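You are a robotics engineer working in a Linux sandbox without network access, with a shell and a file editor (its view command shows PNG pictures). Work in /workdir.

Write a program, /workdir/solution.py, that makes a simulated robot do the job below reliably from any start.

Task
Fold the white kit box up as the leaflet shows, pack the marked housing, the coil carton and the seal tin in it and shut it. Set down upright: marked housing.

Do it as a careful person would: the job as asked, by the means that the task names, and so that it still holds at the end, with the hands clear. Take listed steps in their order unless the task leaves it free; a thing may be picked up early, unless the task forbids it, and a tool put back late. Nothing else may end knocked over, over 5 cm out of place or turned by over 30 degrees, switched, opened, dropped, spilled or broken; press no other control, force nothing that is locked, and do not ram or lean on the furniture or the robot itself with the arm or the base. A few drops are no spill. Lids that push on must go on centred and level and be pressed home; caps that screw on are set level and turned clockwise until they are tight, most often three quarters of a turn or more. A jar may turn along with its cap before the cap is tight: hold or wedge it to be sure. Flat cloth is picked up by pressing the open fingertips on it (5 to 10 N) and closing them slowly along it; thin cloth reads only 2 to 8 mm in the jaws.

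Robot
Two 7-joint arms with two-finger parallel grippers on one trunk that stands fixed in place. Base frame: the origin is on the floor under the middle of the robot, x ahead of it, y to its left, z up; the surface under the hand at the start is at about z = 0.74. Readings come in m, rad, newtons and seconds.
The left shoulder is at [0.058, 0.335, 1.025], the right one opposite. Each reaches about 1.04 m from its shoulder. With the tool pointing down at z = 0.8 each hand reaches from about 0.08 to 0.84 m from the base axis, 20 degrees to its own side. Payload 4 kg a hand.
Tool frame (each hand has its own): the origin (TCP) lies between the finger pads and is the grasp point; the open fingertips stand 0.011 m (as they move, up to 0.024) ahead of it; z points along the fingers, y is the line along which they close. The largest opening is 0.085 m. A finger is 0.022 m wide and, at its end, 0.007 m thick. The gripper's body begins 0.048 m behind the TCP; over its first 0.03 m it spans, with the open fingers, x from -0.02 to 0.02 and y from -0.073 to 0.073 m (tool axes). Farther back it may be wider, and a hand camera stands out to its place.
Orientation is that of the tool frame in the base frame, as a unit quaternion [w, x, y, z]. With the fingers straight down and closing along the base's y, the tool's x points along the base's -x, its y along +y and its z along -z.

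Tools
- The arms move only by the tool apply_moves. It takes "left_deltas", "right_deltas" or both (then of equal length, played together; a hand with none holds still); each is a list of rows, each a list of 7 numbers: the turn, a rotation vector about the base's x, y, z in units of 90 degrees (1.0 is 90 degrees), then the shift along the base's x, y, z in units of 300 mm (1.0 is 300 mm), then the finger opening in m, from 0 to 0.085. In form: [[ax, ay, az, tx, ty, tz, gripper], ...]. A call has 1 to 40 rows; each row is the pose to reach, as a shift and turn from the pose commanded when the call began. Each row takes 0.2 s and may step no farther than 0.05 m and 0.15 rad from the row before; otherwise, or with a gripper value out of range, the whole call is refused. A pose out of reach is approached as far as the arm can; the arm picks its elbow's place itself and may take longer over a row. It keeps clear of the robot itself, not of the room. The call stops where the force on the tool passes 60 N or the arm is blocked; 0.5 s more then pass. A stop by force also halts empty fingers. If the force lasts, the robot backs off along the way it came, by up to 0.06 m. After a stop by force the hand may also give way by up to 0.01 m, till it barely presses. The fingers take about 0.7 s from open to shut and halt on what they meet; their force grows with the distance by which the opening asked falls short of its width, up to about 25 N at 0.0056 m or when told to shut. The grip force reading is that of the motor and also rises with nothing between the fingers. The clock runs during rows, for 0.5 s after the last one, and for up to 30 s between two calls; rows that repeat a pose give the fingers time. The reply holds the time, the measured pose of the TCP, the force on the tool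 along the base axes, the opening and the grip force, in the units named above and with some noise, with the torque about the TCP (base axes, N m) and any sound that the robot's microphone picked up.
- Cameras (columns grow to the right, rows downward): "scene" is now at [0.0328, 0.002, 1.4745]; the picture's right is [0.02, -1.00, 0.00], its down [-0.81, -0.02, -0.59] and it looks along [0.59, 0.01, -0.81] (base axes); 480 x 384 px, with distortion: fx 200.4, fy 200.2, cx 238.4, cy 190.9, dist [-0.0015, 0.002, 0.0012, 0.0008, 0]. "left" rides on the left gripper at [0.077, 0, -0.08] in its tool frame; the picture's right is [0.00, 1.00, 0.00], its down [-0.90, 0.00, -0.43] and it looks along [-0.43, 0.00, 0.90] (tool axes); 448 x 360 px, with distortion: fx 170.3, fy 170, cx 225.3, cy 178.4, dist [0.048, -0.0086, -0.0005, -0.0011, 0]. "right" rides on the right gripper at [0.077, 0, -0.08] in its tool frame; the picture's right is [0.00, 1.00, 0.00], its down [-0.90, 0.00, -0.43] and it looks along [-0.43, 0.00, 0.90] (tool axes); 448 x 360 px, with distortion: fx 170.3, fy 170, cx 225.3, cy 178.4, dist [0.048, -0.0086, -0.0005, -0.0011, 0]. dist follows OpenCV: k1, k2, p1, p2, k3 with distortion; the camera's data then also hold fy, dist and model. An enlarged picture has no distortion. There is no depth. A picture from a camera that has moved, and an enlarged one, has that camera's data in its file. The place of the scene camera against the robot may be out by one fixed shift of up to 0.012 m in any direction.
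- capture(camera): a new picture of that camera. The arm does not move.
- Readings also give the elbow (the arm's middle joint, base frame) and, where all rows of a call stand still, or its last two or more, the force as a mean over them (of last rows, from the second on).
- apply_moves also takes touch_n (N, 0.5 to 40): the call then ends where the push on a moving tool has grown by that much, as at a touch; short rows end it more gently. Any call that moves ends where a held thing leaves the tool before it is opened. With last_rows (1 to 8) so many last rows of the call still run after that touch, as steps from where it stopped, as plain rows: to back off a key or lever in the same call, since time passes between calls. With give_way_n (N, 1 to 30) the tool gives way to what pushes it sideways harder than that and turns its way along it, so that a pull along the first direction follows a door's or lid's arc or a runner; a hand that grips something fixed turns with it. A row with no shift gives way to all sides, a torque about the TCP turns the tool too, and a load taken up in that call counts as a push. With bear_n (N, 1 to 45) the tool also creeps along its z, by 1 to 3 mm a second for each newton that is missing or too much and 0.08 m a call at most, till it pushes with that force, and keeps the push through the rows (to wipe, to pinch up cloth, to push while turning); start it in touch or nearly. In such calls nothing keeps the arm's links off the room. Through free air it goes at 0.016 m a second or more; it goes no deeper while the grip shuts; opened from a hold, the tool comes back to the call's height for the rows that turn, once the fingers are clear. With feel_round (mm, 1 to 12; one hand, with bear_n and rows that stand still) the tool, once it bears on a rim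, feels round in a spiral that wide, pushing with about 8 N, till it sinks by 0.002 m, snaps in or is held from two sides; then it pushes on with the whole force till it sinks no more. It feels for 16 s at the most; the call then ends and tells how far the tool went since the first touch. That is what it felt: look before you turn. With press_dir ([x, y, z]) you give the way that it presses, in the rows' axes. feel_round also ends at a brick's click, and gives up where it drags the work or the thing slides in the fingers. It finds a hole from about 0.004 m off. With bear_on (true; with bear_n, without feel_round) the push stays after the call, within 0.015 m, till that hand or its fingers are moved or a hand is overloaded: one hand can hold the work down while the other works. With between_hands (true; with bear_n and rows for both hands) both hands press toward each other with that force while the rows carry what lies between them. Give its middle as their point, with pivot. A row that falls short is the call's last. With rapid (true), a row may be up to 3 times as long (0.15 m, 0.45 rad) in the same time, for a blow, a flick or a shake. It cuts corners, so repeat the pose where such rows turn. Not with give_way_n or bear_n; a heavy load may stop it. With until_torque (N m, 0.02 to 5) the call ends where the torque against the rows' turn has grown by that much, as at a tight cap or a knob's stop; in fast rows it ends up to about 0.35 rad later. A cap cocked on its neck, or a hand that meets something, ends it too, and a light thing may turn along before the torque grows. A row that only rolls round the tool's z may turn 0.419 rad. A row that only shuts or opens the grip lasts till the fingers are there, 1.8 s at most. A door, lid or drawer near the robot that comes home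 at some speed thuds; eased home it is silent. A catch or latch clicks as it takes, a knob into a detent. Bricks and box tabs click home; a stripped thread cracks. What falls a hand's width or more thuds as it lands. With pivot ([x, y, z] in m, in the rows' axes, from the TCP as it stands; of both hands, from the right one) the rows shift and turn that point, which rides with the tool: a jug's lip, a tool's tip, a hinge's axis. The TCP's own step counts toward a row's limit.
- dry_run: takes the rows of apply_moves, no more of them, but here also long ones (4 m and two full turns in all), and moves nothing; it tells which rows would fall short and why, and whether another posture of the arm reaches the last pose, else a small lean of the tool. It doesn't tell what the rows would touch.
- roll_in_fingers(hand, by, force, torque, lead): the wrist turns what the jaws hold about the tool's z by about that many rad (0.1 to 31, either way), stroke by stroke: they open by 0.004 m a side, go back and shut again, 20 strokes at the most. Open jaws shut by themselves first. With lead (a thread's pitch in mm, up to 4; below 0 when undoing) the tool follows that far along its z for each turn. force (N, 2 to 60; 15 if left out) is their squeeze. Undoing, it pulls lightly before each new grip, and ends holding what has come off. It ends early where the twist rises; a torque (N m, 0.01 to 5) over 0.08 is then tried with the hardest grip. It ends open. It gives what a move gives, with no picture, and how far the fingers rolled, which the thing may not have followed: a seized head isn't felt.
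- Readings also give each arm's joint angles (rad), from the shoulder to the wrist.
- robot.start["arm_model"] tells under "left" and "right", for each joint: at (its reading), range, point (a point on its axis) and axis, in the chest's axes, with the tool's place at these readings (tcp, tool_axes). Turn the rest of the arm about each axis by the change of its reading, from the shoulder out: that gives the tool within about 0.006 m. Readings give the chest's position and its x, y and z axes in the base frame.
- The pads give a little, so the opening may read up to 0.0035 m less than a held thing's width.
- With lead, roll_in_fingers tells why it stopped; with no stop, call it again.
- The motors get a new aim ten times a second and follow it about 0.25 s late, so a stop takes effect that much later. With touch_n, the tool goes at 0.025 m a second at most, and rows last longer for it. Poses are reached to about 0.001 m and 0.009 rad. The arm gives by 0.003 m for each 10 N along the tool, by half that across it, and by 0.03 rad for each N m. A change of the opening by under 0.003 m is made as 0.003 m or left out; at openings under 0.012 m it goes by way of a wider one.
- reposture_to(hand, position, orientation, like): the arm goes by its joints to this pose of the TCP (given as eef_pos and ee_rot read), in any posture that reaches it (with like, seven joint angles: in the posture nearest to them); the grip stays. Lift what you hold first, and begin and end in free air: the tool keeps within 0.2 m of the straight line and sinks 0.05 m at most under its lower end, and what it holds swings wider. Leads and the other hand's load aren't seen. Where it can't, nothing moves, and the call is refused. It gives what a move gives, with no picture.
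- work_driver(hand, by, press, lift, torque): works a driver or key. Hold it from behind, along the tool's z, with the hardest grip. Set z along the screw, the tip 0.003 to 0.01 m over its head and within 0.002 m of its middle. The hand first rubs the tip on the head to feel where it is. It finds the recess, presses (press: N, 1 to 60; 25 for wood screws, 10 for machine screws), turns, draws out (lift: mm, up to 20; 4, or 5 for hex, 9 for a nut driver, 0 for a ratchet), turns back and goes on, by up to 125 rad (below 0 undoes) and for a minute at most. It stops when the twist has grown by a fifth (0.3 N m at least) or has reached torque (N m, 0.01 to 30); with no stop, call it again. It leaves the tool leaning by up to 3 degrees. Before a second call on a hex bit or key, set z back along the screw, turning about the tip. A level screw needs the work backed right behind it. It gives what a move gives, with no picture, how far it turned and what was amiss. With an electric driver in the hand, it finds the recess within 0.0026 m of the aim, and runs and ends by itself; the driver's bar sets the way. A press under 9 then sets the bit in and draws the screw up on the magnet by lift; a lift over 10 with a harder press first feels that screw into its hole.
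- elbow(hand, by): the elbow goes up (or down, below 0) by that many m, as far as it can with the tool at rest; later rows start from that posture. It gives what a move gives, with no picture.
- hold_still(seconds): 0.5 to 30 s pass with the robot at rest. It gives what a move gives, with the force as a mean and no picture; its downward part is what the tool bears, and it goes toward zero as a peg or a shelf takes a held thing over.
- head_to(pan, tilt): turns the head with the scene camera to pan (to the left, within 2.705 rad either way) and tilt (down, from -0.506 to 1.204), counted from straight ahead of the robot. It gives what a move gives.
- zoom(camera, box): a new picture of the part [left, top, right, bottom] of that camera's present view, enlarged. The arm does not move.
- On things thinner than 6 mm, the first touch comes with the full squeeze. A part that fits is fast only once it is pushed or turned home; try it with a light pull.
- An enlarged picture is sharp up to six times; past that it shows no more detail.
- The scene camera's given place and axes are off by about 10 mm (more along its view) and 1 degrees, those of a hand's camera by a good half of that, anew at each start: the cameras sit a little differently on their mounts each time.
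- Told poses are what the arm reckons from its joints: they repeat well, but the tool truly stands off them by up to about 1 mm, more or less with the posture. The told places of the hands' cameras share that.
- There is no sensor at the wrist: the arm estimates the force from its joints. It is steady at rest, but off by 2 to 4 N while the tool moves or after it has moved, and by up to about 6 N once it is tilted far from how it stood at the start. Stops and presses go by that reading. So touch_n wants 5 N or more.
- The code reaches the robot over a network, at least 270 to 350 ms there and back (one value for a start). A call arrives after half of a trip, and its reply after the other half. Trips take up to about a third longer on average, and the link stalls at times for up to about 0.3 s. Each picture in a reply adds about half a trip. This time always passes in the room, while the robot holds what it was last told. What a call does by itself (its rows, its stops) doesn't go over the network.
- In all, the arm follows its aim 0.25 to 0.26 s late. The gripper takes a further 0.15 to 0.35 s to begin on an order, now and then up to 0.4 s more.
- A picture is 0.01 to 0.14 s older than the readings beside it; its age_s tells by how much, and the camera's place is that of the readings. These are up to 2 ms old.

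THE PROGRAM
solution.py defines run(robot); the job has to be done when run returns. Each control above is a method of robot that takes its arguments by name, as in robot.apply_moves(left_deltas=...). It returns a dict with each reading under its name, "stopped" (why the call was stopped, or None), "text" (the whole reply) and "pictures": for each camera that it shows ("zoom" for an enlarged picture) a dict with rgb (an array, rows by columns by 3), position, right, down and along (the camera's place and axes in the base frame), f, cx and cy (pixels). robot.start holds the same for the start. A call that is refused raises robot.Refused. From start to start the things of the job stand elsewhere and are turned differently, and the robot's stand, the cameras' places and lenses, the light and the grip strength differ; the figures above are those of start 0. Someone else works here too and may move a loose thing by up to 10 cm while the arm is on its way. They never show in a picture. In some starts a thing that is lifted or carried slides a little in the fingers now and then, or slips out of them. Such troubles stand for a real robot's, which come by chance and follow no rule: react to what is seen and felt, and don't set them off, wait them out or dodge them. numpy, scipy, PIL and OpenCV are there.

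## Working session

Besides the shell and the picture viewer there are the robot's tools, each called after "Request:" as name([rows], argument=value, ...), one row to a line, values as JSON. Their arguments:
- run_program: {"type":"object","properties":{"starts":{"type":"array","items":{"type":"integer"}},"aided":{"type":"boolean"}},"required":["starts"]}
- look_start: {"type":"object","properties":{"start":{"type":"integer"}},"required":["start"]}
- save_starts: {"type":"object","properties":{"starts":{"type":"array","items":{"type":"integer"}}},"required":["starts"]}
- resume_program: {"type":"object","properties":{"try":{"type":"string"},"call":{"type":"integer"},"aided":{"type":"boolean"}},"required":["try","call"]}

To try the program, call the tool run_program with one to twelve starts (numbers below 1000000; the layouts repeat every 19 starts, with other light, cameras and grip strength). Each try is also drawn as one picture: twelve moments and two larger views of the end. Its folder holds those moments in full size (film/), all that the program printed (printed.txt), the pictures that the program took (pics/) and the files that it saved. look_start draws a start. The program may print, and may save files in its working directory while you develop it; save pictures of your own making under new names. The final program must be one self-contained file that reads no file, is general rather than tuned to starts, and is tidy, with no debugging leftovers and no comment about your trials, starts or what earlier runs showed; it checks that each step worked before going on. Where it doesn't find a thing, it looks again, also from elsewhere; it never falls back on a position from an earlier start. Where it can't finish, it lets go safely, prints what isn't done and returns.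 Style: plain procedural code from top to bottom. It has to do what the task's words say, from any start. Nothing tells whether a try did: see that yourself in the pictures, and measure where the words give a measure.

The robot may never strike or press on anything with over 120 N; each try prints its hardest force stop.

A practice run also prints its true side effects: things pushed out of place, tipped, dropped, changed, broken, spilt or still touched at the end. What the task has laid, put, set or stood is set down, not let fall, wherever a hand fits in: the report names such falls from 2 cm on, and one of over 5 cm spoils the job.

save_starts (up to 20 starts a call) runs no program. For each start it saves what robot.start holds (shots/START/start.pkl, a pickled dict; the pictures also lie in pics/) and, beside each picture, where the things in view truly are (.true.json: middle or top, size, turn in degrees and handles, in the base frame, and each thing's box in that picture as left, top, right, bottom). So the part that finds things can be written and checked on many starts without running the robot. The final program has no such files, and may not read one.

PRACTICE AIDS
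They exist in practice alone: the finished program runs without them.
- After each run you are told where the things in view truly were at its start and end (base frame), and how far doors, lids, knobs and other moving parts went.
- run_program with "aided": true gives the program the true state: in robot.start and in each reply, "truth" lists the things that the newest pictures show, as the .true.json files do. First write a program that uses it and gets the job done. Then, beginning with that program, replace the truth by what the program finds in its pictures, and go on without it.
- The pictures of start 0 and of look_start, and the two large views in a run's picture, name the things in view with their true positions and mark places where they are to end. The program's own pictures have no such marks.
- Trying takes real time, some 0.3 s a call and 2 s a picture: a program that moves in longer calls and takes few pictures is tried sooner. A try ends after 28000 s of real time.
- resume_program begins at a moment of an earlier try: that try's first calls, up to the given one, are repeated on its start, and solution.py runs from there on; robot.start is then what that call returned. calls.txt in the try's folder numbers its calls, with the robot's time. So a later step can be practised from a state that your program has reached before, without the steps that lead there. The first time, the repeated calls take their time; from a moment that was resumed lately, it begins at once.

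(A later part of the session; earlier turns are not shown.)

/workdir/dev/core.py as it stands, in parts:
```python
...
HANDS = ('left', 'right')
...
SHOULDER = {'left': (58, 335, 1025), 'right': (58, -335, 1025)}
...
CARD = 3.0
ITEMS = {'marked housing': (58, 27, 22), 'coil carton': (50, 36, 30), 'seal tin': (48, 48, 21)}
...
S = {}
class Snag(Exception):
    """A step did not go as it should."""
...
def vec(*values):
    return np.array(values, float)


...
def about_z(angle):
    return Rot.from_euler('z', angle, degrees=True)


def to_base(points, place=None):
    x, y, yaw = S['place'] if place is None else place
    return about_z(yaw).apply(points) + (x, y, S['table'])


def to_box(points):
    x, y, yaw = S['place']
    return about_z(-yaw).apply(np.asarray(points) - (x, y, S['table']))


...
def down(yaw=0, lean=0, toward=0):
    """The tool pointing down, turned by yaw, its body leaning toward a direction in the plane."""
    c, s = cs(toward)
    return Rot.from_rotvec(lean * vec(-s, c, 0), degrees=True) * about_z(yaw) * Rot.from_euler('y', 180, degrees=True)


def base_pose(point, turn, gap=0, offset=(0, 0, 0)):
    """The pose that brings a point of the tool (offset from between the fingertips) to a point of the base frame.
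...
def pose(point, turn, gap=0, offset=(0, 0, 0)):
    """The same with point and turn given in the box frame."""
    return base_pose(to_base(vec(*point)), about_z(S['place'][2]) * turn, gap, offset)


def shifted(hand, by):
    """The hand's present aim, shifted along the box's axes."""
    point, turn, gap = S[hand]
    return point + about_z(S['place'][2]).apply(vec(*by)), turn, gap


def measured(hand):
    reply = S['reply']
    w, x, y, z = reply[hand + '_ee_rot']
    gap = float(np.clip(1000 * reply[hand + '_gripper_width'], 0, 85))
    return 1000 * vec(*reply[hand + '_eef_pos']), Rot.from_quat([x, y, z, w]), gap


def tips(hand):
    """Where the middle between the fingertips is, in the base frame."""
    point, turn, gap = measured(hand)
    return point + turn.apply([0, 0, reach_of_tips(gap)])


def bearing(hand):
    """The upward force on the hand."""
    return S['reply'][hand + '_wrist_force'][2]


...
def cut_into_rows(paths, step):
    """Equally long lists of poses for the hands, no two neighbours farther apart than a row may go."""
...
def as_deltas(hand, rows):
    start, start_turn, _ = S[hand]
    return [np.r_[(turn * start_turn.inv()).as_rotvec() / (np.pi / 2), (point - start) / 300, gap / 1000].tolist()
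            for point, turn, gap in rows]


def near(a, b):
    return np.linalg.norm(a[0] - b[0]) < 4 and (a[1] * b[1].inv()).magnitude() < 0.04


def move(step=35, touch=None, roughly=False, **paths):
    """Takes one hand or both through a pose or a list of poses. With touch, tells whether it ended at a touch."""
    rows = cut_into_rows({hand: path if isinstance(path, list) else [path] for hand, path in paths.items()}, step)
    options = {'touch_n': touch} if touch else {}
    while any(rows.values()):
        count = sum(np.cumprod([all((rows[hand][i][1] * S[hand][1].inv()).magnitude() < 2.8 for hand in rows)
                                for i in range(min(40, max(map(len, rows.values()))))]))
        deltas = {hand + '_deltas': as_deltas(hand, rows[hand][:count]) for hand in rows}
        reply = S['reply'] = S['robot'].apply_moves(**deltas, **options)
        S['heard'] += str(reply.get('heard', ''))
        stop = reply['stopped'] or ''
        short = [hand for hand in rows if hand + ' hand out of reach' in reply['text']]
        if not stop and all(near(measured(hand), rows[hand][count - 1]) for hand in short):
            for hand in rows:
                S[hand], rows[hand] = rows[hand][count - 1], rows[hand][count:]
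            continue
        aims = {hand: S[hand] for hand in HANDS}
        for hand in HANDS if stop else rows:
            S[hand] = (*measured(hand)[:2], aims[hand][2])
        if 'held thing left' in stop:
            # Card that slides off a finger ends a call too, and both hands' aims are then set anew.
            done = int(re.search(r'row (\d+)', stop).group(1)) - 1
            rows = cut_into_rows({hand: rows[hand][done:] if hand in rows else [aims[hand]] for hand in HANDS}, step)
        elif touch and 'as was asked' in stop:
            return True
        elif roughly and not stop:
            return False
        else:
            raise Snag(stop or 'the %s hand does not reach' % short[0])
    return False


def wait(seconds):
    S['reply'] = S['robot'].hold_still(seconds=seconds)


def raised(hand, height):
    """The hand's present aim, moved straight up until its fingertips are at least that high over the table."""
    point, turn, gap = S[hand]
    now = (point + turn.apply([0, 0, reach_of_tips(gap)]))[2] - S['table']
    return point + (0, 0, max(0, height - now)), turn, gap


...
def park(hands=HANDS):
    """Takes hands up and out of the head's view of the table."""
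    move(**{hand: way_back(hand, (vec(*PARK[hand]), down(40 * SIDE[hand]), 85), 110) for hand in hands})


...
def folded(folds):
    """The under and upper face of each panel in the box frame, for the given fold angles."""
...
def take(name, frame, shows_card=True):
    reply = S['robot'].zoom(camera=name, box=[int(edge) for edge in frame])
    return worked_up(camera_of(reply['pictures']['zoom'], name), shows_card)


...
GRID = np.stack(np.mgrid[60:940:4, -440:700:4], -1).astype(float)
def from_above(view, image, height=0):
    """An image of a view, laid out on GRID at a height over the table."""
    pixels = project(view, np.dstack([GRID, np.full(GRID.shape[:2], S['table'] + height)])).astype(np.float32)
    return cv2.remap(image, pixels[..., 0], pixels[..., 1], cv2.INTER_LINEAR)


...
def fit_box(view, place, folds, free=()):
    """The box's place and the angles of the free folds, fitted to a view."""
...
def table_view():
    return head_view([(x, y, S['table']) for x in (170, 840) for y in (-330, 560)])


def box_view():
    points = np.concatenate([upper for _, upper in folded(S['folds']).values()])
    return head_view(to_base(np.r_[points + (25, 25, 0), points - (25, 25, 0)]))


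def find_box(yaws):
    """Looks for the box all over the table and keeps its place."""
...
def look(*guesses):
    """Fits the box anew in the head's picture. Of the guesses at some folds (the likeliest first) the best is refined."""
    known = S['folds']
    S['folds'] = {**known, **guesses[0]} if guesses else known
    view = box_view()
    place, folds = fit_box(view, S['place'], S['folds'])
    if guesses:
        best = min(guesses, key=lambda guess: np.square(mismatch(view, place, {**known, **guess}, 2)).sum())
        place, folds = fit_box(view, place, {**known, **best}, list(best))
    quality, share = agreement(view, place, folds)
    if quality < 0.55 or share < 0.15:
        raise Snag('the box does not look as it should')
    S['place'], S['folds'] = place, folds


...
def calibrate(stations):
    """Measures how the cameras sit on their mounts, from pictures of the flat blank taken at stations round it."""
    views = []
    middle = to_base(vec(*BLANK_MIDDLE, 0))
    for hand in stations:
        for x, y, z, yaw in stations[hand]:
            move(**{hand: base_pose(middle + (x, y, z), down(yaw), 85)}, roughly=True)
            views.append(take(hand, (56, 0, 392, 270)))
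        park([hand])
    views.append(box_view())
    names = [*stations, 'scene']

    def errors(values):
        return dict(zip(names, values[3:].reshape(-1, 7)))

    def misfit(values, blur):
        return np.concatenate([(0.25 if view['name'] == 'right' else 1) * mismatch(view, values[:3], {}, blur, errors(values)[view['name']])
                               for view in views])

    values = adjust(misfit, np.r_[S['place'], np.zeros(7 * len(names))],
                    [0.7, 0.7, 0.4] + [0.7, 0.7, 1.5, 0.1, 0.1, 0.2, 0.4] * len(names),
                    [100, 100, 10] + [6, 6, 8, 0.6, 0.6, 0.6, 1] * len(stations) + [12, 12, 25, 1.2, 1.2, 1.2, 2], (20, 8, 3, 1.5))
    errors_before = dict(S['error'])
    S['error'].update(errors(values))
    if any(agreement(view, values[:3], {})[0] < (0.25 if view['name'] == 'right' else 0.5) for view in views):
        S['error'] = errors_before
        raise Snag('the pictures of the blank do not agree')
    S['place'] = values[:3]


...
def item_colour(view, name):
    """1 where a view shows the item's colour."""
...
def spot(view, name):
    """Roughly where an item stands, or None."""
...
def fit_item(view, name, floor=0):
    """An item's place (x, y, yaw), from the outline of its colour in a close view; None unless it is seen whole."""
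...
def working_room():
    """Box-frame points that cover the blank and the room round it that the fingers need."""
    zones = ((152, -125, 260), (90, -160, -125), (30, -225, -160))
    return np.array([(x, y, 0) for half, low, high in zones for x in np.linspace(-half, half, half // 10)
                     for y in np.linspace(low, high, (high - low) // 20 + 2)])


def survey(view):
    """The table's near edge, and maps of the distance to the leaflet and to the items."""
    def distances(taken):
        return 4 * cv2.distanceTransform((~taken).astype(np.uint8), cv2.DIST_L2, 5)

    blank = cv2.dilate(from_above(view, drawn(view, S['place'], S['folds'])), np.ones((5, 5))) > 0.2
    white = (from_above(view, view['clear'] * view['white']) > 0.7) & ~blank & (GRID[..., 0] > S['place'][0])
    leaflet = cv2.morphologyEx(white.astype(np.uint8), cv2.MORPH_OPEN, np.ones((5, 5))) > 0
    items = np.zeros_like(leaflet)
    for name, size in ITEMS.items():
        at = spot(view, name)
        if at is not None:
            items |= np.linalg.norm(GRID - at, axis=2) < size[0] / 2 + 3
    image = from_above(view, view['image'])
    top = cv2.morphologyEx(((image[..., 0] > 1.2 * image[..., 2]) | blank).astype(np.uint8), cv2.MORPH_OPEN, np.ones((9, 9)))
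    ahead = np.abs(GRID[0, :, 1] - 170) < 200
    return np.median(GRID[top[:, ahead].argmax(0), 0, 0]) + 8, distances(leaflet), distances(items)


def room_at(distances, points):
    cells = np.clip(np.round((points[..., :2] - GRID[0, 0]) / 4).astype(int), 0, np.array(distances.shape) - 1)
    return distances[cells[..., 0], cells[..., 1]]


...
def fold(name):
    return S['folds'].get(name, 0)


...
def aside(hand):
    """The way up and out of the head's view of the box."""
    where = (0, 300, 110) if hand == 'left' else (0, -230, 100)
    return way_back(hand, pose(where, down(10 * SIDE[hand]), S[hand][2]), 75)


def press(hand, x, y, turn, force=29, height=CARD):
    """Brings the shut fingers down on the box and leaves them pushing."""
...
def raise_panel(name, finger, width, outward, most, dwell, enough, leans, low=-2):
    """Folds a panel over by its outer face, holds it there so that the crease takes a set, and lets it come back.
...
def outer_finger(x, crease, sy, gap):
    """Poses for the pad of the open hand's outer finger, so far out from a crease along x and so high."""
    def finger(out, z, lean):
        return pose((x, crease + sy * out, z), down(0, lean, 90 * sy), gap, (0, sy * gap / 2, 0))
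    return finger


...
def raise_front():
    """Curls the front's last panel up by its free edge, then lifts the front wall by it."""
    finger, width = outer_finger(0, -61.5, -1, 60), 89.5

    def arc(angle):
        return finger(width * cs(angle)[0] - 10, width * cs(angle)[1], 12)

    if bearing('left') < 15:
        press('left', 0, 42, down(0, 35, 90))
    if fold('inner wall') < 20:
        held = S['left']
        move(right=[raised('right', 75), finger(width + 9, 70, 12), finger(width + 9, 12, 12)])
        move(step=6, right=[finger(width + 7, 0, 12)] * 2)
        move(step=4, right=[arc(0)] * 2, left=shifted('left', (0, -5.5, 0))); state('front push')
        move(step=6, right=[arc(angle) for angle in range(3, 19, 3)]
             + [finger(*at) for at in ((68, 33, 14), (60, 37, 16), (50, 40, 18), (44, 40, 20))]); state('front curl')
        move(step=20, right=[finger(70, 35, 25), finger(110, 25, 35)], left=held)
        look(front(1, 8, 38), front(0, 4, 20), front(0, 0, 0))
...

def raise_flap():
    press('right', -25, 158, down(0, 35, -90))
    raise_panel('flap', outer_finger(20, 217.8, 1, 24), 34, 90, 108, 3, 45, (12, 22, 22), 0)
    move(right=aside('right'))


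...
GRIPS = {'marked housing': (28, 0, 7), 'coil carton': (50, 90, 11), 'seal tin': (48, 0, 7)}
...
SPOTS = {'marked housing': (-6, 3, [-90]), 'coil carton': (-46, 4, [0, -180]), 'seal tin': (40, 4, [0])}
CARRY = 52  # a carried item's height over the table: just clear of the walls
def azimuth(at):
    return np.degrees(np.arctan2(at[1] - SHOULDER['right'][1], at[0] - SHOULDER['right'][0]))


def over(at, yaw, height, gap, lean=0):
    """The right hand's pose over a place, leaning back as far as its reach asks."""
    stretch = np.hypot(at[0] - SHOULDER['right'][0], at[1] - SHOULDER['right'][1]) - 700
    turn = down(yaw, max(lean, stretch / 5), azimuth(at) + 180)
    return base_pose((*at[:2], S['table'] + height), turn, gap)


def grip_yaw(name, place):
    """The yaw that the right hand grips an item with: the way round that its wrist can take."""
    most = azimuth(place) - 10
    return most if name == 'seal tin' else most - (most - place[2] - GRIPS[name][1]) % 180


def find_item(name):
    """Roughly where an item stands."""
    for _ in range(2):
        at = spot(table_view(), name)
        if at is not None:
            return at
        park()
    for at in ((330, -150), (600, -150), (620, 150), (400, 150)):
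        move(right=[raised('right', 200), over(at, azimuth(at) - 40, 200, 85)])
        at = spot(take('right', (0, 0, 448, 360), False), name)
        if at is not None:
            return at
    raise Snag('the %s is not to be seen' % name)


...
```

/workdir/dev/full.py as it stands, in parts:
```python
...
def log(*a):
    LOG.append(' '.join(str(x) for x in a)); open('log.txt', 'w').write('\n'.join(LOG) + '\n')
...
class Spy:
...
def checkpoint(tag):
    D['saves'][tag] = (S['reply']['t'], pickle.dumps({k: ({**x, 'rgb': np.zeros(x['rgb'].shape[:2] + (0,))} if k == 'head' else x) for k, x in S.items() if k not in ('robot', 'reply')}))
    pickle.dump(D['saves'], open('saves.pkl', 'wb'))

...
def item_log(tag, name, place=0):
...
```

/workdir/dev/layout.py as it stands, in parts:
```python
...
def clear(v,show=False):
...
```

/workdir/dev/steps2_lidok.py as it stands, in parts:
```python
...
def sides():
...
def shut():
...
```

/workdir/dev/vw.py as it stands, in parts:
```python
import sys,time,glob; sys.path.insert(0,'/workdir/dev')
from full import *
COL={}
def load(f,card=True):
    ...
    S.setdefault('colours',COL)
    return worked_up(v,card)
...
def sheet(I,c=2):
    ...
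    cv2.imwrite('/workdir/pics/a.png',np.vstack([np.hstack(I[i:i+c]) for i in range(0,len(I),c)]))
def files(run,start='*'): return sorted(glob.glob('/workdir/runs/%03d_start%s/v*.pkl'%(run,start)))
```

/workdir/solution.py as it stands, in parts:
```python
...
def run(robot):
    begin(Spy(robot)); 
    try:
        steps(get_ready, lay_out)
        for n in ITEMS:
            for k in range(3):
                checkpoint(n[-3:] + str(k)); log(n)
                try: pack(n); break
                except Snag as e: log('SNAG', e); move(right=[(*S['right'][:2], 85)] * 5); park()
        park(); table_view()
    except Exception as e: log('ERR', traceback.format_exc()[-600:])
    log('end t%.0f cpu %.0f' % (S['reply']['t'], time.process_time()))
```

View /workdir/pics/a.png

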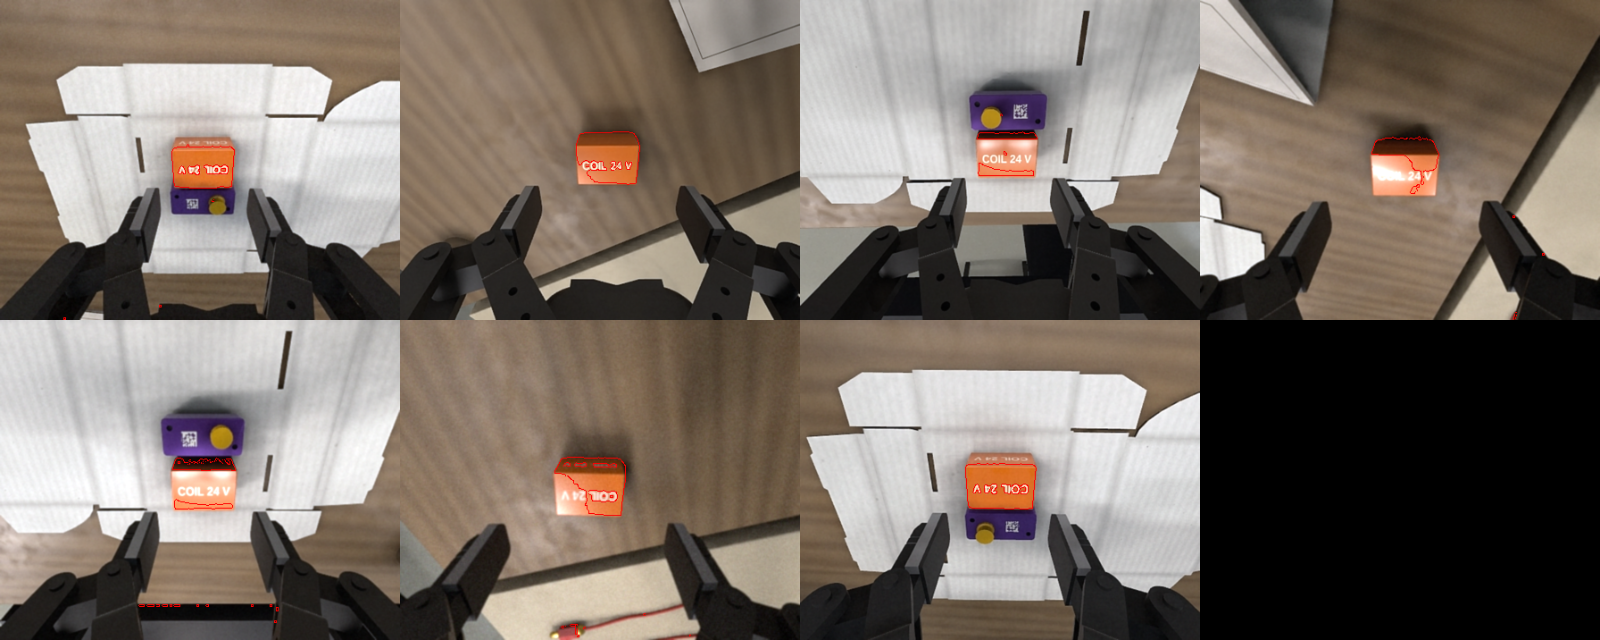

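```bash
cd /workdir; cat > dev/w11.py <<'E'
import sys; sys.path.insert(0,'/workdir/dev')
from vw import *
np.set_printoptions(precision=2)
for st in sys.argv[2:]:
    print('==',st); last=None
    for f in files(int(sys.argv[1]),st):
        d=pickle.load(open(f,'rb')); S['reply']=r=d['reply']
        j=vec(*r['right_joint angles'])
        if last is not None and np.abs(j-last).max()<0.1: continue
        last=j; p,q,g=measured('right'); y=q.apply([0,1,0]); yaw=np.degrees(np.arctan2(y[1],y[0]))-90
        print('t%.0f'%r['t'],p.round(),'yaw %.0f az %.0f'%(yaw,azimuth(p)),j,(1000*vec(*r['right_elbow'])).round())
E
python3 dev/w11.py 44 24 29 | cut -c1-150; python3 -c "
import pickle
s=pickle.load(open('/workdir/shots/0/start.pkl','rb'))
print([j['range'] for j in s['arm_model']['right']['joints']] if 'joints' in s['arm_model']['right'] else s['arm_model']['right'])"; ls dev/k1.py; head -40 dev/k1.py
```

```text
== 24
t22 [ 400. -380. 1000.] yaw -40 az -7 [-1.09  0.36 -1.23  1.84  0.36  1.2   2.19] [ 117. -460. 1421.]
t168 [432.  76. 889.] yaw -10 az 48 [ 0.38  0.9  -0.92  1.32  0.71  1.27  1.64] [ 366. -216. 1290.]
t169 [442. 117. 810.] yaw -10 az 50 [ 0.48  1.06 -0.84  1.24  0.78  1.18  1.61] [ 386. -168. 1236.]
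t173 [493. 106. 870.] yaw -90 az 45 [ 0.54  0.95 -0.59  1.06  0.49  1.26  0.5 ] [ 355. -162. 1273.]
t176 [532.  76. 870.] yaw -170 az 41 [ 0.58  0.92 -0.29  1.02  0.24  1.23 -0.67] [ 340. -151. 1283.]
t182 [ 399. -380. 1000.] yaw -40 az -7 [-1.1   0.35 -1.22  1.84  0.35  1.19  2.21] [ 115. -458. 1422.]
t191 [ 540. -207.  825.] yaw -0 az 15 [-0.28  0.92 -0.95  1.61  0.84  1.06  2.22] [ 377. -430. 1283.]
t194 [ 544. -211.  825.] yaw -54 az 14 [-0.2   0.84 -0.75  1.6   0.66  0.97  1.44] [ 363. -397. 1309.]
t205 [486. 141. 822.] yaw -91 az 48 [ 0.63  1.03 -0.52  1.01  0.48  1.2   0.45] [ 355. -124. 1243.]
t220 [ 658. -226.  826.] yaw -90 az 10 [-0.08  0.98 -0.55  1.15  0.5   1.15  1.1 ] [ 406. -363. 1263.]
t223 [ 664. -234.  826.] yaw -120 az 9 [-0.04  0.96 -0.43  1.12  0.38  1.14  0.66] [ 404. -349. 1267.]
t227 [ 666. -236.  824.] yaw -180 az 9 [ 0.06  0.93 -0.2   1.13  0.17  1.09 -0.26] [ 397. -316. 1277.]
t241 [447. 142. 824.] yaw -181 az 51 [ 0.82  0.92 -0.13  1.15  0.12  1.08 -0.97] [ 292.  -90. 1281.]
t258 [ 446. -262.  824.] yaw 1 az 11 [ 0.64  0.59  0.66  2.02 -0.55  0.72 -2.77] [ 254. -195. 1373.]
== 29
t6 [ 399. -380. 1000.] yaw -40 az -7 [-0.35  0.15 -0.23  1.86  0.04  1.14  2.55] [ 116. -356. 1441.]
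t83 [368. 122. 890.] yaw -10 az 56 [ 0.71  0.76 -0.49  1.35  0.36  1.13  1.72] [ 282. -148. 1333.]
t85 [377. 162. 809.] yaw -10 az 57 [ 0.78  0.93 -0.43  1.26  0.4   1.03  1.7 ] [ 302.  -97. 1279.]
t89 [427. 152. 870.] yaw -90 az 53 [ 0.86  0.85 -0.12  1.12  0.1   1.17  0.59] [ 271.  -93. 1301.]
t93 [468. 122. 870.] yaw -170 az 48 [ 0.94  0.86  0.23  1.11 -0.19  1.19 -0.55] [ 253.  -75. 1298.]
t98 [ 400. -381. 1000.] yaw -40 az -8 [-0.76  0.2  -0.71  1.85  0.14  1.15  2.44] [ 113. -389. 1438.]
t109 [507. -23. 824.] yaw -0 az 35 [ 0.24  0.89 -0.68  1.44  0.61  1.03  2.09] [ 377. -261. 1293.]
t111 [437. -33. 824.] yaw 24 az 39 [ 0.2   0.82 -0.79  1.68  0.7   0.94  2.3 ] [ 360. -278. 1315.]
t125 [422. 184. 822.] yaw -90 az 55 [ 0.84  0.98 -0.27  1.04  0.25  1.15  0.48] [ 297.  -74. 1260.]
t140 [608. -88. 824.] yaw -90 az 24 [ 0.26  0.92 -0.31  1.19  0.27  1.08  0.99] [ 383. -249. 1282.]
t144 [626. -93. 825.] yaw -165 az 23 [ 0.4   0.92  0.01  1.13 -0.01  1.09 -0.12] [ 371. -206. 1280.]
t149 [643. -94. 824.] yaw -45 az 22 [ 0.19  1.01 -0.47  1.04  0.43  1.18  1.74] [ 410. -269. 1251.]
t164 [381. 186. 824.] yaw -180 az 58 [ 1.05  0.91  0.09  1.16 -0.08  1.08 -0.96] [ 228.  -44. 1284.]
t180 [293. -55. 825.] yaw 40 az 50 [ 1.4   0.55  0.73  2.13 -0.6   0.68 -2.7 ] [ 106. -111. 1381.]
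{'at': [-0.08814, 0.32812, -0.74403, 1.45787, 0.2241, 1.44164, 2.4843], 'range': [[-3.05433, 3.05433], [-2.19911, 2.19911], [-3.05433, 3.05433], [0.03491, 2.53073], [-3.05433, 3.05433], [-2.04204, 2.04204], [-3.05433, 3.05433]], 'point': [[0.06, -0.33, -0.1284], [0.0595, -0.3354, 0.0], [0.1265, -0.3477, 0.1992], [0.1904, -0.3486, 0.3997], [0.3503, -0.2172, 0.3742], [0.4333, -0.1528, 0.3605], [0.4334, -0.153, 0.1931]], 'axis': [[0.0, 0.0, 1.0], [0.088, 0.9961, 0.0], [-0.3211, 0.0284, -0.9466], [-0.5739, 0.7893, 0.2183], [-0.7847, -0.6063, 0.129], [-0.6116, 0.7912, -0.0021], [-0.0011, 0.0018, 1.0]], 'slides': [False, False, False, False, False, False, False], 'tcp': [0.4336, -0.1532, 0.051], 'tool_axes': [[-1.0, -0.0008, -0.0011], [-0.0008, 1.0, -0.0018], [0.0011, -0.0018, -1.0]]}
dev/k1.py
import pickle
exec(open('dev/lib.py').read()); exec(open('dev/steps.py').read())
np.set_printoptions(precision=2)
class Rb: pass
for s in range(19):
    r=Rb(); r.start=pickle.load(open(f'shots/{s}/start.pkl','rb')); init(r)
    print(s,np.array(r.start['left_joint angles']),np.array(r.start['right_joint angles']),np.array(r.start['left_eef_pos']),np.array(r.start['right_eef_pos']))
r.start=pickle.load(open(f'shots/0/start.pkl','rb')); init(r)
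print(fk('right',[0.421, 1.454, -1.693, 1.183, 1.543, 1.733, 3.068])[0], fk('right',[0.421, 1.454, -1.693, 1.183, 1.543, 1.733, 3.068])[1].as_quat())
Q={'left':[-0.438, 0.588, -1.194, 1.393, 0.545, 1.517, 2.421],'right':[-0.087, 0.328, -0.744, 1.457, 0.223, 1.442, 2.484]}
for bx,by in ((0.36,0.2),(0.52,0.15)):
  set_box(bx,by,0); print(bx,by)
  for n,h,p in [('Lhold','left',pose((0,48,0),ori(0,35,90))),('Lnear','left',pose((-85,15,0),ori(-90,12,180),85)),('Lfar','left',pose((85,15,0),ori(-90,12,0),85)),('Lwingfar','left',pose((70,172,0),ori(-90,12,0),85)),('Lflap','left',pose((0,230,0),ori(0,12,90),40)),
    ('Rhold','right',pose((0,-40,0),ori(0,35,-90))),('Rholdlid','right',pose((0,150,0),ori(0,35,-90))),('Rfront','right',pose((0,-110,0),ori(0,12,-90),85)),('Rroll','right',pose((0,-40,20),ori(0,0,-90),30)),('Rroll45','right',pose((0,-40,20),ori(0,45,-90),30)),('Rear','right',pose((80,-90,20),ori(0)))]:
    print('  %-9s'%n,*[(lambda q,e:f'{q} {e:.3f}')(*ik(h,p[0],p[1],Q[h],sw)) for sw in (20,50)])
```

```bash
cd /workdir; cat > dev/w12.py <<'E'
import sys; sys.path.insert(0,'/workdir/dev')
from vw import *
I=[]
for st in (19,20,21,22,23,24,25,26,29,30,31,32):
    f=files(44,st); N=[pickle.load(open(x,'rb'))['view']['name'] for x in f]
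    i=N.index('right')+5; v=load(f[i])
    im=from_above(v,cv2.GaussianBlur(v['image'],(0,0),1))/v['wood']
    bare=(im.max(2)<1.17*im.min(2))&(im[...,1]<1.5)&(from_above(v,v['clear'])>0.5)
    a=(np.clip(from_above(v,v['image'])[...,::-1],0,1)*230).astype('uint8')
    a[~bare,2]=255
    z=to_base(working_room())[:,:2]
    for p in np.round((z-GRID[0,0])/4).astype(int): a[p[0],p[1]]=(255,0,0)
    print(st,[None if spot(v,n) is None else round(np.linalg.norm(z-spot(v,n),axis=1).min()-ITEMS[n][0]/2) for n in ITEMS])
    I.append(cv2.resize(a[::-1,::-1],None,fx=1.4,fy=1.4))
sheet(I,4)
E
python3 dev/w12.py
```

```text
19 [22, 77, 221]
20 [-5, 95, 109]
21 [30, 24, 122]
22 [16, 85, 51]
23 [48, 118, 142]
24 [93, 172, 151]
25 [123, 56, 16]
26 [30, 8, 124]
29 [17, 126, 64]
30 [65, 92, 140]
31 [79, 42, 116]
32 [68, 13, 25]
```

View /workdir/pics/a.png

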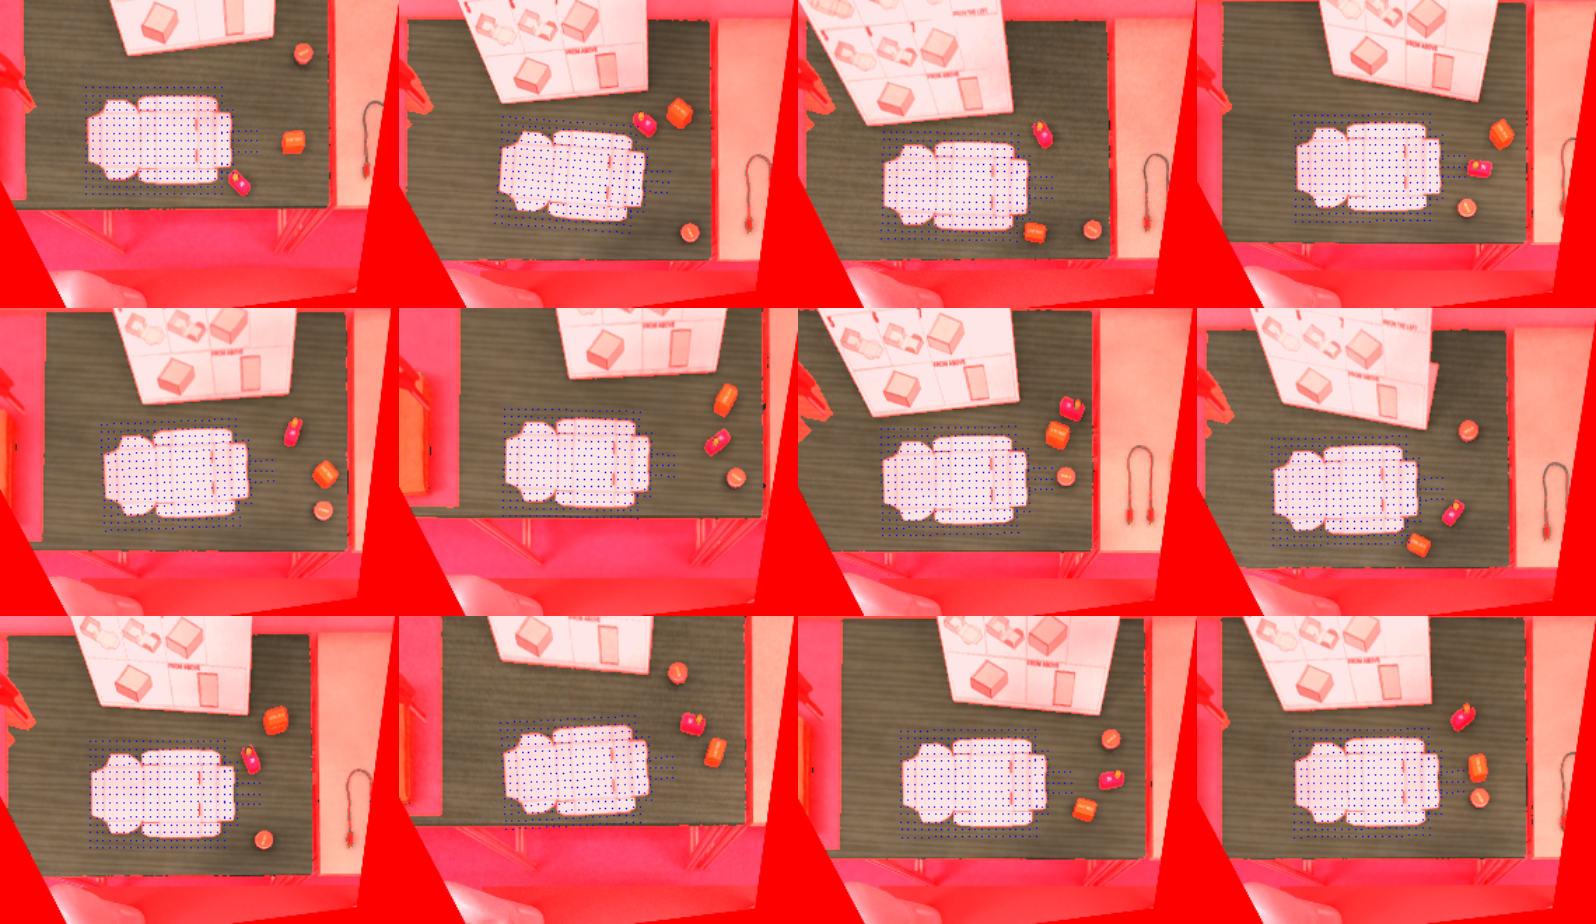

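```bash
cd /workdir; python3 - <<'E'
def sub(f,a,b):
    s=open(f).read(); assert s.count(a)==1,(f,a,s.count(a)); open(f,'w').write(s.replace(a,b))
s=open('dev/p1_motion.py').read()
a=s.index("def near(a, b)"); b=s.index("def wait(")
s=s[:a]+'''def move(step=35, touch=None, roughly=False, **paths):
    """Takes one hand or both through a pose or a list of poses. With touch, tells whether it ended at a touch."""
    rows = cut_into_rows({hand: path if isinstance(path, list) else [path] for hand, path in paths.items()}, step)
    options = {'touch_n': touch} if touch else {}
    while any(rows.values()):
        count = sum(np.cumprod([all((rows[hand][i][1] * S[hand][1].inv()).magnitude() < 2.8 for hand in rows)
                                for i in range(min(40, max(map(len, rows.values()))))]))
        deltas = {hand + '_deltas': as_deltas(hand, rows[hand][:count]) for hand in rows}
        reply = S['reply'] = S['robot'].apply_moves(**deltas, **options)
        S['heard'] += str(reply.get('heard', ''))
        stop, short = reply['stopped'], re.search(r'(left|right) hand out of reach.*?row (\\d+)', reply['text'])
        if stop:
            aims = {hand: S[hand] for hand in HANDS}
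            for hand in HANDS:
                S[hand] = (*measured(hand)[:2], aims[hand][2])
            if touch and 'as was asked' in stop:
                return True
            if 'held thing left' not in stop:
                raise Snag(stop)
            # Card that slides off a finger ends a call too, and both hands' aims are then set anew.
            done = int(re.search(r'row (\\d+)', stop).group(1)) - 1
            rows = cut_into_rows({hand: rows[hand][done:] if hand in rows else [aims[hand]] for hand in HANDS}, step)
            continue
        done = int(short.group(2)) if short else count
        for hand in rows:
            S[hand], rows[hand] = rows[hand][done - 1], rows[hand][done:]
        if short:
            hand = short.group(1)
            missing = np.linalg.norm(S[hand][0] - measured(hand)[0])
            S[hand] = (*measured(hand)[:2], S[hand][2])
            if missing > (25 if rows[hand] else 4):
                if roughly:
                    return False
                raise Snag('the %s hand does not reach' % hand)
            rows = cut_into_rows(rows, step)
    return False


'''+s[b:]
open('dev/p1_motion.py','w').write(s)

sub('dev/p2_vision.py','''    known = S['folds']
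    S['folds'] = {**known, **guesses[0]} if guesses else known
    view = box_view()
    place, folds = fit_box(view, S['place'], S['folds'])
''','''    known = S['folds']
    likeliest = {**known, **guesses[0]} if guesses else known
    view = box_view(likeliest)
    place, folds = fit_box(view, S['place'], likeliest)
''')
sub('dev/p2_vision.py','''def box_view():
    points = np.concatenate([upper for _, upper in folded(S['folds']).values()])''','''def box_view(folds):
    points = np.concatenate([upper for _, upper in folded(folds).values()])''')
sub('dev/p2_vision.py',"views.append(box_view())","views.append(box_view({}))")
sub('dev/p3_layout.py','''def survey(view):
    """The table's near edge, and maps of the distance to the leaflet and to the items."""
    def distances(taken):
        return 4 * cv2.distanceTransform((~taken).astype(np.uint8), cv2.DIST_L2, 5)

''','''def distances(taken):
    """For each cell of GRID, how far it is to the nearest one that is taken."""
    return 4 * cv2.distanceTransform((~taken).astype(np.uint8), cv2.DIST_L2, 5)


def survey(view):
    """The table's near edge, and maps of the distance to the leaflet and to the items."""
''')
sub('dev/p3_layout.py','''def room_at(distances, points):
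    cells = np.clip(np.round((points[..., :2] - GRID[0, 0]) / 4).astype(int), 0, np.array(distances.shape) - 1)
    return distances[cells[..., 0], cells[..., 1]]''','''def room_at(room, points):
    cells = np.clip(np.round((points[..., :2] - GRID[0, 0]) / 4).astype(int), 0, np.array(room.shape) - 1)
    return room[cells[..., 0], cells[..., 1]]''')
s=open('dev/p3_layout.py').read().rstrip()+'\n'; open('dev/p3_layout.py','w').write(s)
sub('dev/p4_fold.py','''def raise_flap():
    press('right', -25, 158, down(0, 35, -90))
    raise_panel('flap', outer_finger(20, 217.8, 1, 24), 34, 90, 108, 3, 45, (12, 22, 22), 0)
    move(right=aside('right'))''','''def raise_flap():
    press('right', -25, 158, down(0, 35, -90))
    raise_panel('flap', outer_finger(20, 217.8, 1, 24), 34, 90, 108, 3, 45, (12, 22, 22), 0)
    move(right=aside('right'))
    park()''')
sub('dev/p4_fold.py','''    if bearing('left') < 15:
        press('left', 0, 42, down(0, 35, 90))
    if fold('inner wall') < 20:''','''    if bearing('left') < 15:
        press('left', 0, 42, down(0, 35, 90))
    if fold('inner wall') < 20:''')

s=open('dev/p5_pack.py').read()
a=s.index("def find_item")
s=s[:a]+'''def hover(at, yaw, height):
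    """Takes the open right hand over a place, turning it the way round that its wrist can take."""
    lifted, goal = raised('right', height), over(at, yaw, height, 85)
    x, y, _ = lifted[1].apply([0, 1, 0])
    turn = yaw + 90 - np.degrees(np.arctan2(y, x))
    move(right=[lifted, ((lifted[0] + goal[0]) / 2, about_z(turn / 2) * lifted[1], 85), goal])


def find_item(name):
    """Roughly where an item stands: seen by the head, or else by the right hand from over the table."""
    for _ in range(2):
        at = spot(table_view(), name)
        if at is not None:
            return at
        park()
    for station in ((330, -130), (560, -130), S['place'][:2]):
        hover(station, azimuth(station) - 40, 160)
        at = spot(take('right', (0, 0, 448, 360), False), name)
        if at is not None:
            return at
    raise Snag('the %s is not to be seen' % name)


def hand_view():
    return take('right', (56, 45, 392, 315), False)


def sight(name, at, yaw, floor):
    """An item's place, measured from above. Where glare hides a part of it, the hand looks from other sides."""
    most = azimuth(at) - 10
    for aside_by in (0, 60, 120):
        hover(at, most - (most - yaw + aside_by) % 180, 75)
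        view = hand_view()
        place = fit_item(view, name, floor); item_log('sight', name, place)
        if place is not None:
            return place
        seen = spot(view, name)
        at = at if seen is None else seen
    raise Snag('the %s is not to be seen whole' % name)


def in_box(at):
    x, y, _ = to_box((*at[:2], 0))
    return abs(x) < 70 and -44 < y < 48


def check_grip(name):
    if not -6 < measured('right')[2] - GRIPS[name][0] < 3:
        raise Snag('the %s is not in the fingers' % name)


def pick_up(name):
    """Takes an item with the right hand and lifts it. Returns the yaw that it is gripped with."""
    width, _, height = GRIPS[name]
    place = vec(*find_item(name), 0)
    floor, opening = (CARD, width + 10) if in_box(place) else (0, width + 18)
    for _ in range(4):
        before, place = place, sight(name, place, grip_yaw(name, place), floor)
        yaw = grip_yaw(name, place)
        if np.linalg.norm(place[:2] - before[:2]) < 6 and abs(yaw - grip_yaw(name, before)) < 10:
            break

    def at(z, gap=width - 12):
        return over(place, yaw, z + height, gap, 10 * (name == 'seal tin'))

    hover(place, yaw, 75)
    move(right=[at(60, opening)] + [at(45, opening)] * 2)
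    if move(right=at(floor, opening), touch=9):
        raise Snag('the fingers come down on something')
    S['held'] = name, at
    move(right=[at(floor)] * 6); item_log('grip', name)
    check_grip(name)
    move(step=15, right=at(CARRY)); item_log('lift', name)
    check_grip(name)
    return yaw


def set_down(name, at):
    """Carries the held item to a place, lowers it until it stands and lets go. at gives the hand's pose for its height."""
    move(step=25, right=at(CARRY)); item_log('carried', name)
    check_grip(name)
    touched = move(right=at(-5), touch=6); item_log('down', name)
    check_grip(name)
    if not touched or S['right'][0][2] - at(0)[0][2] > 17:
        raise Snag('the %s does not come to stand' % name)
    move(right=[(*S['right'][:2], GRIPS[name][0] + 6)] * 5)
    S['held'] = None
    move(step=15, right=raised('right', 75)); item_log('released', name)


def upright(view):
    """Does the housing show its yellow cap on its top?"""
    red, green, blue = np.moveaxis(view['image'], 2, 0)
    body = cv2.morphologyEx(item_colour(view, 'marked housing'), cv2.MORPH_OPEN, np.ones((5, 5)))
    if not body.any():
        return False
    body = cv2.fillConvexPoly(body, cv2.convexHull(cv2.findNonZero(body)), 1) > 0
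    cap = (green > 2 * blue) & (green > 0.65 * red) & (red > 0.4); log('  cap', (cap & body).sum() / body.sum())
    return (cap & body).sum() > 0.05 * body.sum()


def clear_room():
    """Moves items that lie where the fingers will work to a free part of the table."""
    zone = to_base(working_room())[:, :2]
    for name, size in ITEMS.items():
        view = table_view()
        at = spot(view, name)
        if at is None or np.linalg.norm(zone - at, axis=1).min() > size[0] / 2:
            continue
        hue = from_above(view, cv2.GaussianBlur(view['image'], (0, 0), 1)) / view['wood']
        bare = (hue.max(2) < 1.17 * hue.min(2)) & (hue[..., 1] < 1.5) & (from_above(view, view['clear']) > 0.5)
        room = np.minimum(distances(~bare), np.min([np.linalg.norm(GRID - point, axis=2) for point in zone], 0))
        reach = np.linalg.norm(GRID - SHOULDER['right'][:2], axis=2)
        cost = np.linalg.norm(GRID - at, axis=2) + 20 * np.maximum(0, 70 - room) + 20 * np.maximum(0, np.abs(reach - 480) - 180)
        free = GRID[np.unravel_index(cost.argmin(), cost.shape)]; log('  clearing', name, at, free)
        park()
        yaw = min(pick_up(name), azimuth(free) - 10)
        turn = about_z(yaw - S['grip yaw']) * S['right'][1]
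        set_down(name, lambda z: base_pose((*free, S['table'] + GRIPS[name][2] + z), turn, GRIPS[name][0] - 12))
        park()


def pack(name):
    """Puts an item in its place in the box."""
    x, y, yaws = SPOTS[name]
    yaw = pick_up(name)
    turn = about_z(min(yaws, key=lambda goal: abs(goal - yaw)) - yaw) * S['right'][1]

    def at(z):
        return pose((x, y, GRIPS[name][2] + z), turn, GRIPS[name][0] - 12)

    move(step=25, right=at(CARRY))
    look()
    set_down(name, at)
    if name == 'marked housing' and not upright(hand_view()):
        raise Snag('the housing does not stand upright')
    park()
    look()
    at = find_item(name); log('  packed', to_box((*at, 0))[:2])
    if not in_box(at):
        raise Snag('the %s is not in the box' % name)
'''
s=s.replace("""        yaw = min(pick_up(name), azimuth(free) - 10)
        turn = about_z(yaw - S['grip yaw']) * S['right'][1]
""","""        yaw = pick_up(name)
        turn = about_z(min(0, azimuth(free) - 10 - yaw)) * S['right'][1]
""")
open('dev/p5_pack.py','w').write(s)
E
cat > dev/p9_run.py <<'E'


# ---------------------------------------------------------------- the job

def begin(robot):
    S.clear()
    S.update(robot=robot, reply=robot.start, heard='', held=None, table=740.0, folds={}, colours={},
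             error={name: np.zeros(7) for name in ('scene', *HANDS)})
    for hand in HANDS:
        S[hand] = measured(hand)


def let_go():
    """Puts a held item back where it stood, and takes both hands off the box and away."""
    if S['held'] and measured('right')[2] > GRIPS[S['held'][0]][0] - 6:
        try:
            move(right=raised('right', CARRY))
            set_down(*S['held'])
        except Snag:
            move(right=shifted('right', (0, 0, -CARRY - 10)), touch=6, roughly=True)
    S['held'] = None
    for hand in HANDS:
        point, turn, gap = measured(hand)
        if gap > S[hand][2] + 3:
            move(**{hand: [(point, turn, min(85, gap + 12))] * 4}, roughly=True)
        if tips(hand)[2] < S['table'] + 150:
            move(step=15, **{hand: (point - turn.apply([0, 0, 25]), turn, S[hand][2])}, roughly=True)
    park()


def take_stock():
    """After a snag: finds the box again and makes room round it."""
    find_box(S['place'][2] + np.arange(-40, 41, 10))
    look()
    if fold('front wall') < 80:
        clear_room()


STEPS = [('get ready', get_ready), ('lay the blank out', lay_out), ('make room', clear_room),
         ('raise the sides', raise_sides), ('turn the back ears in', turn_back_ears_in),
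         ('turn the front ears in', turn_front_ears_in), ('raise the front wall', raise_front),
         ('roll the front wall over', roll_over), ('raise the wings', raise_wings), ('raise the flap', raise_flap),
         *[('pack the ' + name, pack, name) for name in ITEMS], ('shut the lid', shut_lid)]


def run(robot):
    begin(robot)
    for number, (what, step, *arguments) in enumerate(STEPS):
        if skip(what): continue
        for attempt in range(5):
            try:
                if attempt:
                    let_go()
                if attempt and number > 1:
                    take_stock()
                step(*arguments)
                break
            except (Snag, robot.Refused) as snag:
                print('Could not %s: %s.' % (what, snag)); log('SNAG', what, str(snag)[:150])
        else:
            print('Not done: ' + ', '.join(what for what, *_ in STEPS[number:]) + '.')
            try:
                let_go()
            except (Snag, robot.Refused) as snag:
                print('The hands are not clear: %s.' % snag)
            return
    print('The box is folded, packed and shut.')
E
cat >> dev/dbg.py <<'E'
def skip(what):
    if D.get('from') and what != D['from']: return True
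    D['from'] = None
    if what == D.get('until'): raise Exception('until')
    checkpoint(what); log(what.upper())
_run = run
E
cat > dev/mk.py <<'E'
#!/usr/bin/env python3
"""mk.py                 clean solution.py
mk.py JOB [run:start 'step'] ['until step']   whole job with logging, from a checkpoint on
mk.py 'code' [run:start checkpoint]"""
import sys, glob, pickle, re
src = ''.join(open(f).read() for f in sorted(glob.glob('/workdir/dev/p[0-9]*.py')))
clean = re.sub(r'(?m)^ *(state\(|log\(|item_log\(|D\[|if skip\().*\n', '', src)
clean = re.sub(r'(?m); (state|log|item_log)\(.*$', '', clean)
open('/workdir/dev/core.py', 'w').write(clean)
if len(sys.argv) == 1:
    open('/workdir/solution.py', 'w').write(clean); sys.exit()
src += open('/workdir/dev/dbg.py').read()
open('/workdir/dev/full.py', 'w').write(src)
res = ''
if len(sys.argv) > 2 and sys.argv[2]:
    d = glob.glob('/workdir/runs/%03d_start%s' % (int(sys.argv[2].split(':')[0]), (sys.argv[2] + ':*').split(':')[1]))[0]
    t, blob = pickle.load(open(d + '/saves.pkl', 'rb'))[sys.argv[3]]
    calls = [l.split()[0] for l in open(d + '/calls.txt') if l.split()[0].isdigit() and abs(float(l.split()[1]) - t) < 0.11]
    res = 'S.update(pickle.loads(%r)); D["from"] = %r' % (blob, sys.argv[3])
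    print(d, t, 'call', calls)
code = '_run(Spy(robot))' if sys.argv[1] == 'JOB' else 'begin(Spy(robot))\n' + sys.argv[1]
src += '''
_begin = begin
def begin(robot):
    _begin(robot); D['until'] = %r; %s
def run(robot):
    try:
%s
    except Exception as e: log('ERR', traceback.format_exc()[-600:])
    log('end t%%.0f cpu %%.0f' %% (S['reply']['t'], time.process_time()))
''' % (sys.argv[4] if len(sys.argv) > 4 else None, res, '\n'.join('        ' + l for l in code.split('\n')))
open('/workdir/solution.py', 'w').write(src)
E
python3 dev/mk.py JOB; python3 -c "import ast;ast.parse(open('solution.py').read());ast.parse(open('dev/core.py').read())"; grep -n -E "state\(|log\(|D\[|skip\(" dev/core.py; grep -h "out of reach" runs/044_start24/* -a | head -3 | cut -c1-200
```

```text
420:        shape = from_above(view, drawn(view, (*GRID[row, column], yaw), S['folds']))
424:        best.append((score.max(), *GRID[np.unravel_index(score.argmax(), score.shape)], yaw))
530:    blobs = [(stats[i, 4], *GRID[labels == i].mean(0)) for i in range(1, count) if stats[i, 4] > 25 and stats[i, 2:4].max() < 26]
576:    white = (from_above(view, view['clear'] * view['white']) > 0.7) & ~blank & (GRID[..., 0] > S['place'][0])
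585:    ahead = np.abs(GRID[0, :, 1] - 170) < 200
586:    return np.median(GRID[top[:, ahead].argmax(0), 0, 0]) + 8, distances(leaflet), distances(items)
590:    cells = np.clip(np.round((points[..., :2] - GRID[0, 0]) / 4).astype(int), 0, np.array(room.shape) - 1)
1019:        free = GRID[np.unravel_index(cost.argmin(), cost.shape)]
   KEY right hand out of reach, approached as far as the arm can row 14 (row 14: joint 7 at its end (1 is at the shoulder); short by 0.012 m and 0.0 rad)
   KEY right hand out of reach, approached as far as the arm can row 2 (row 2: joint 7 at its end (1 is at the shoulder); short by 0.019 m and 0.0 rad)
        short = [hand for hand in rows if hand + ' hand out of reach' in reply['text']]
grep: runs/044_start24/film: Is a directory
grep: runs/044_start24/pics: Is a directory
```

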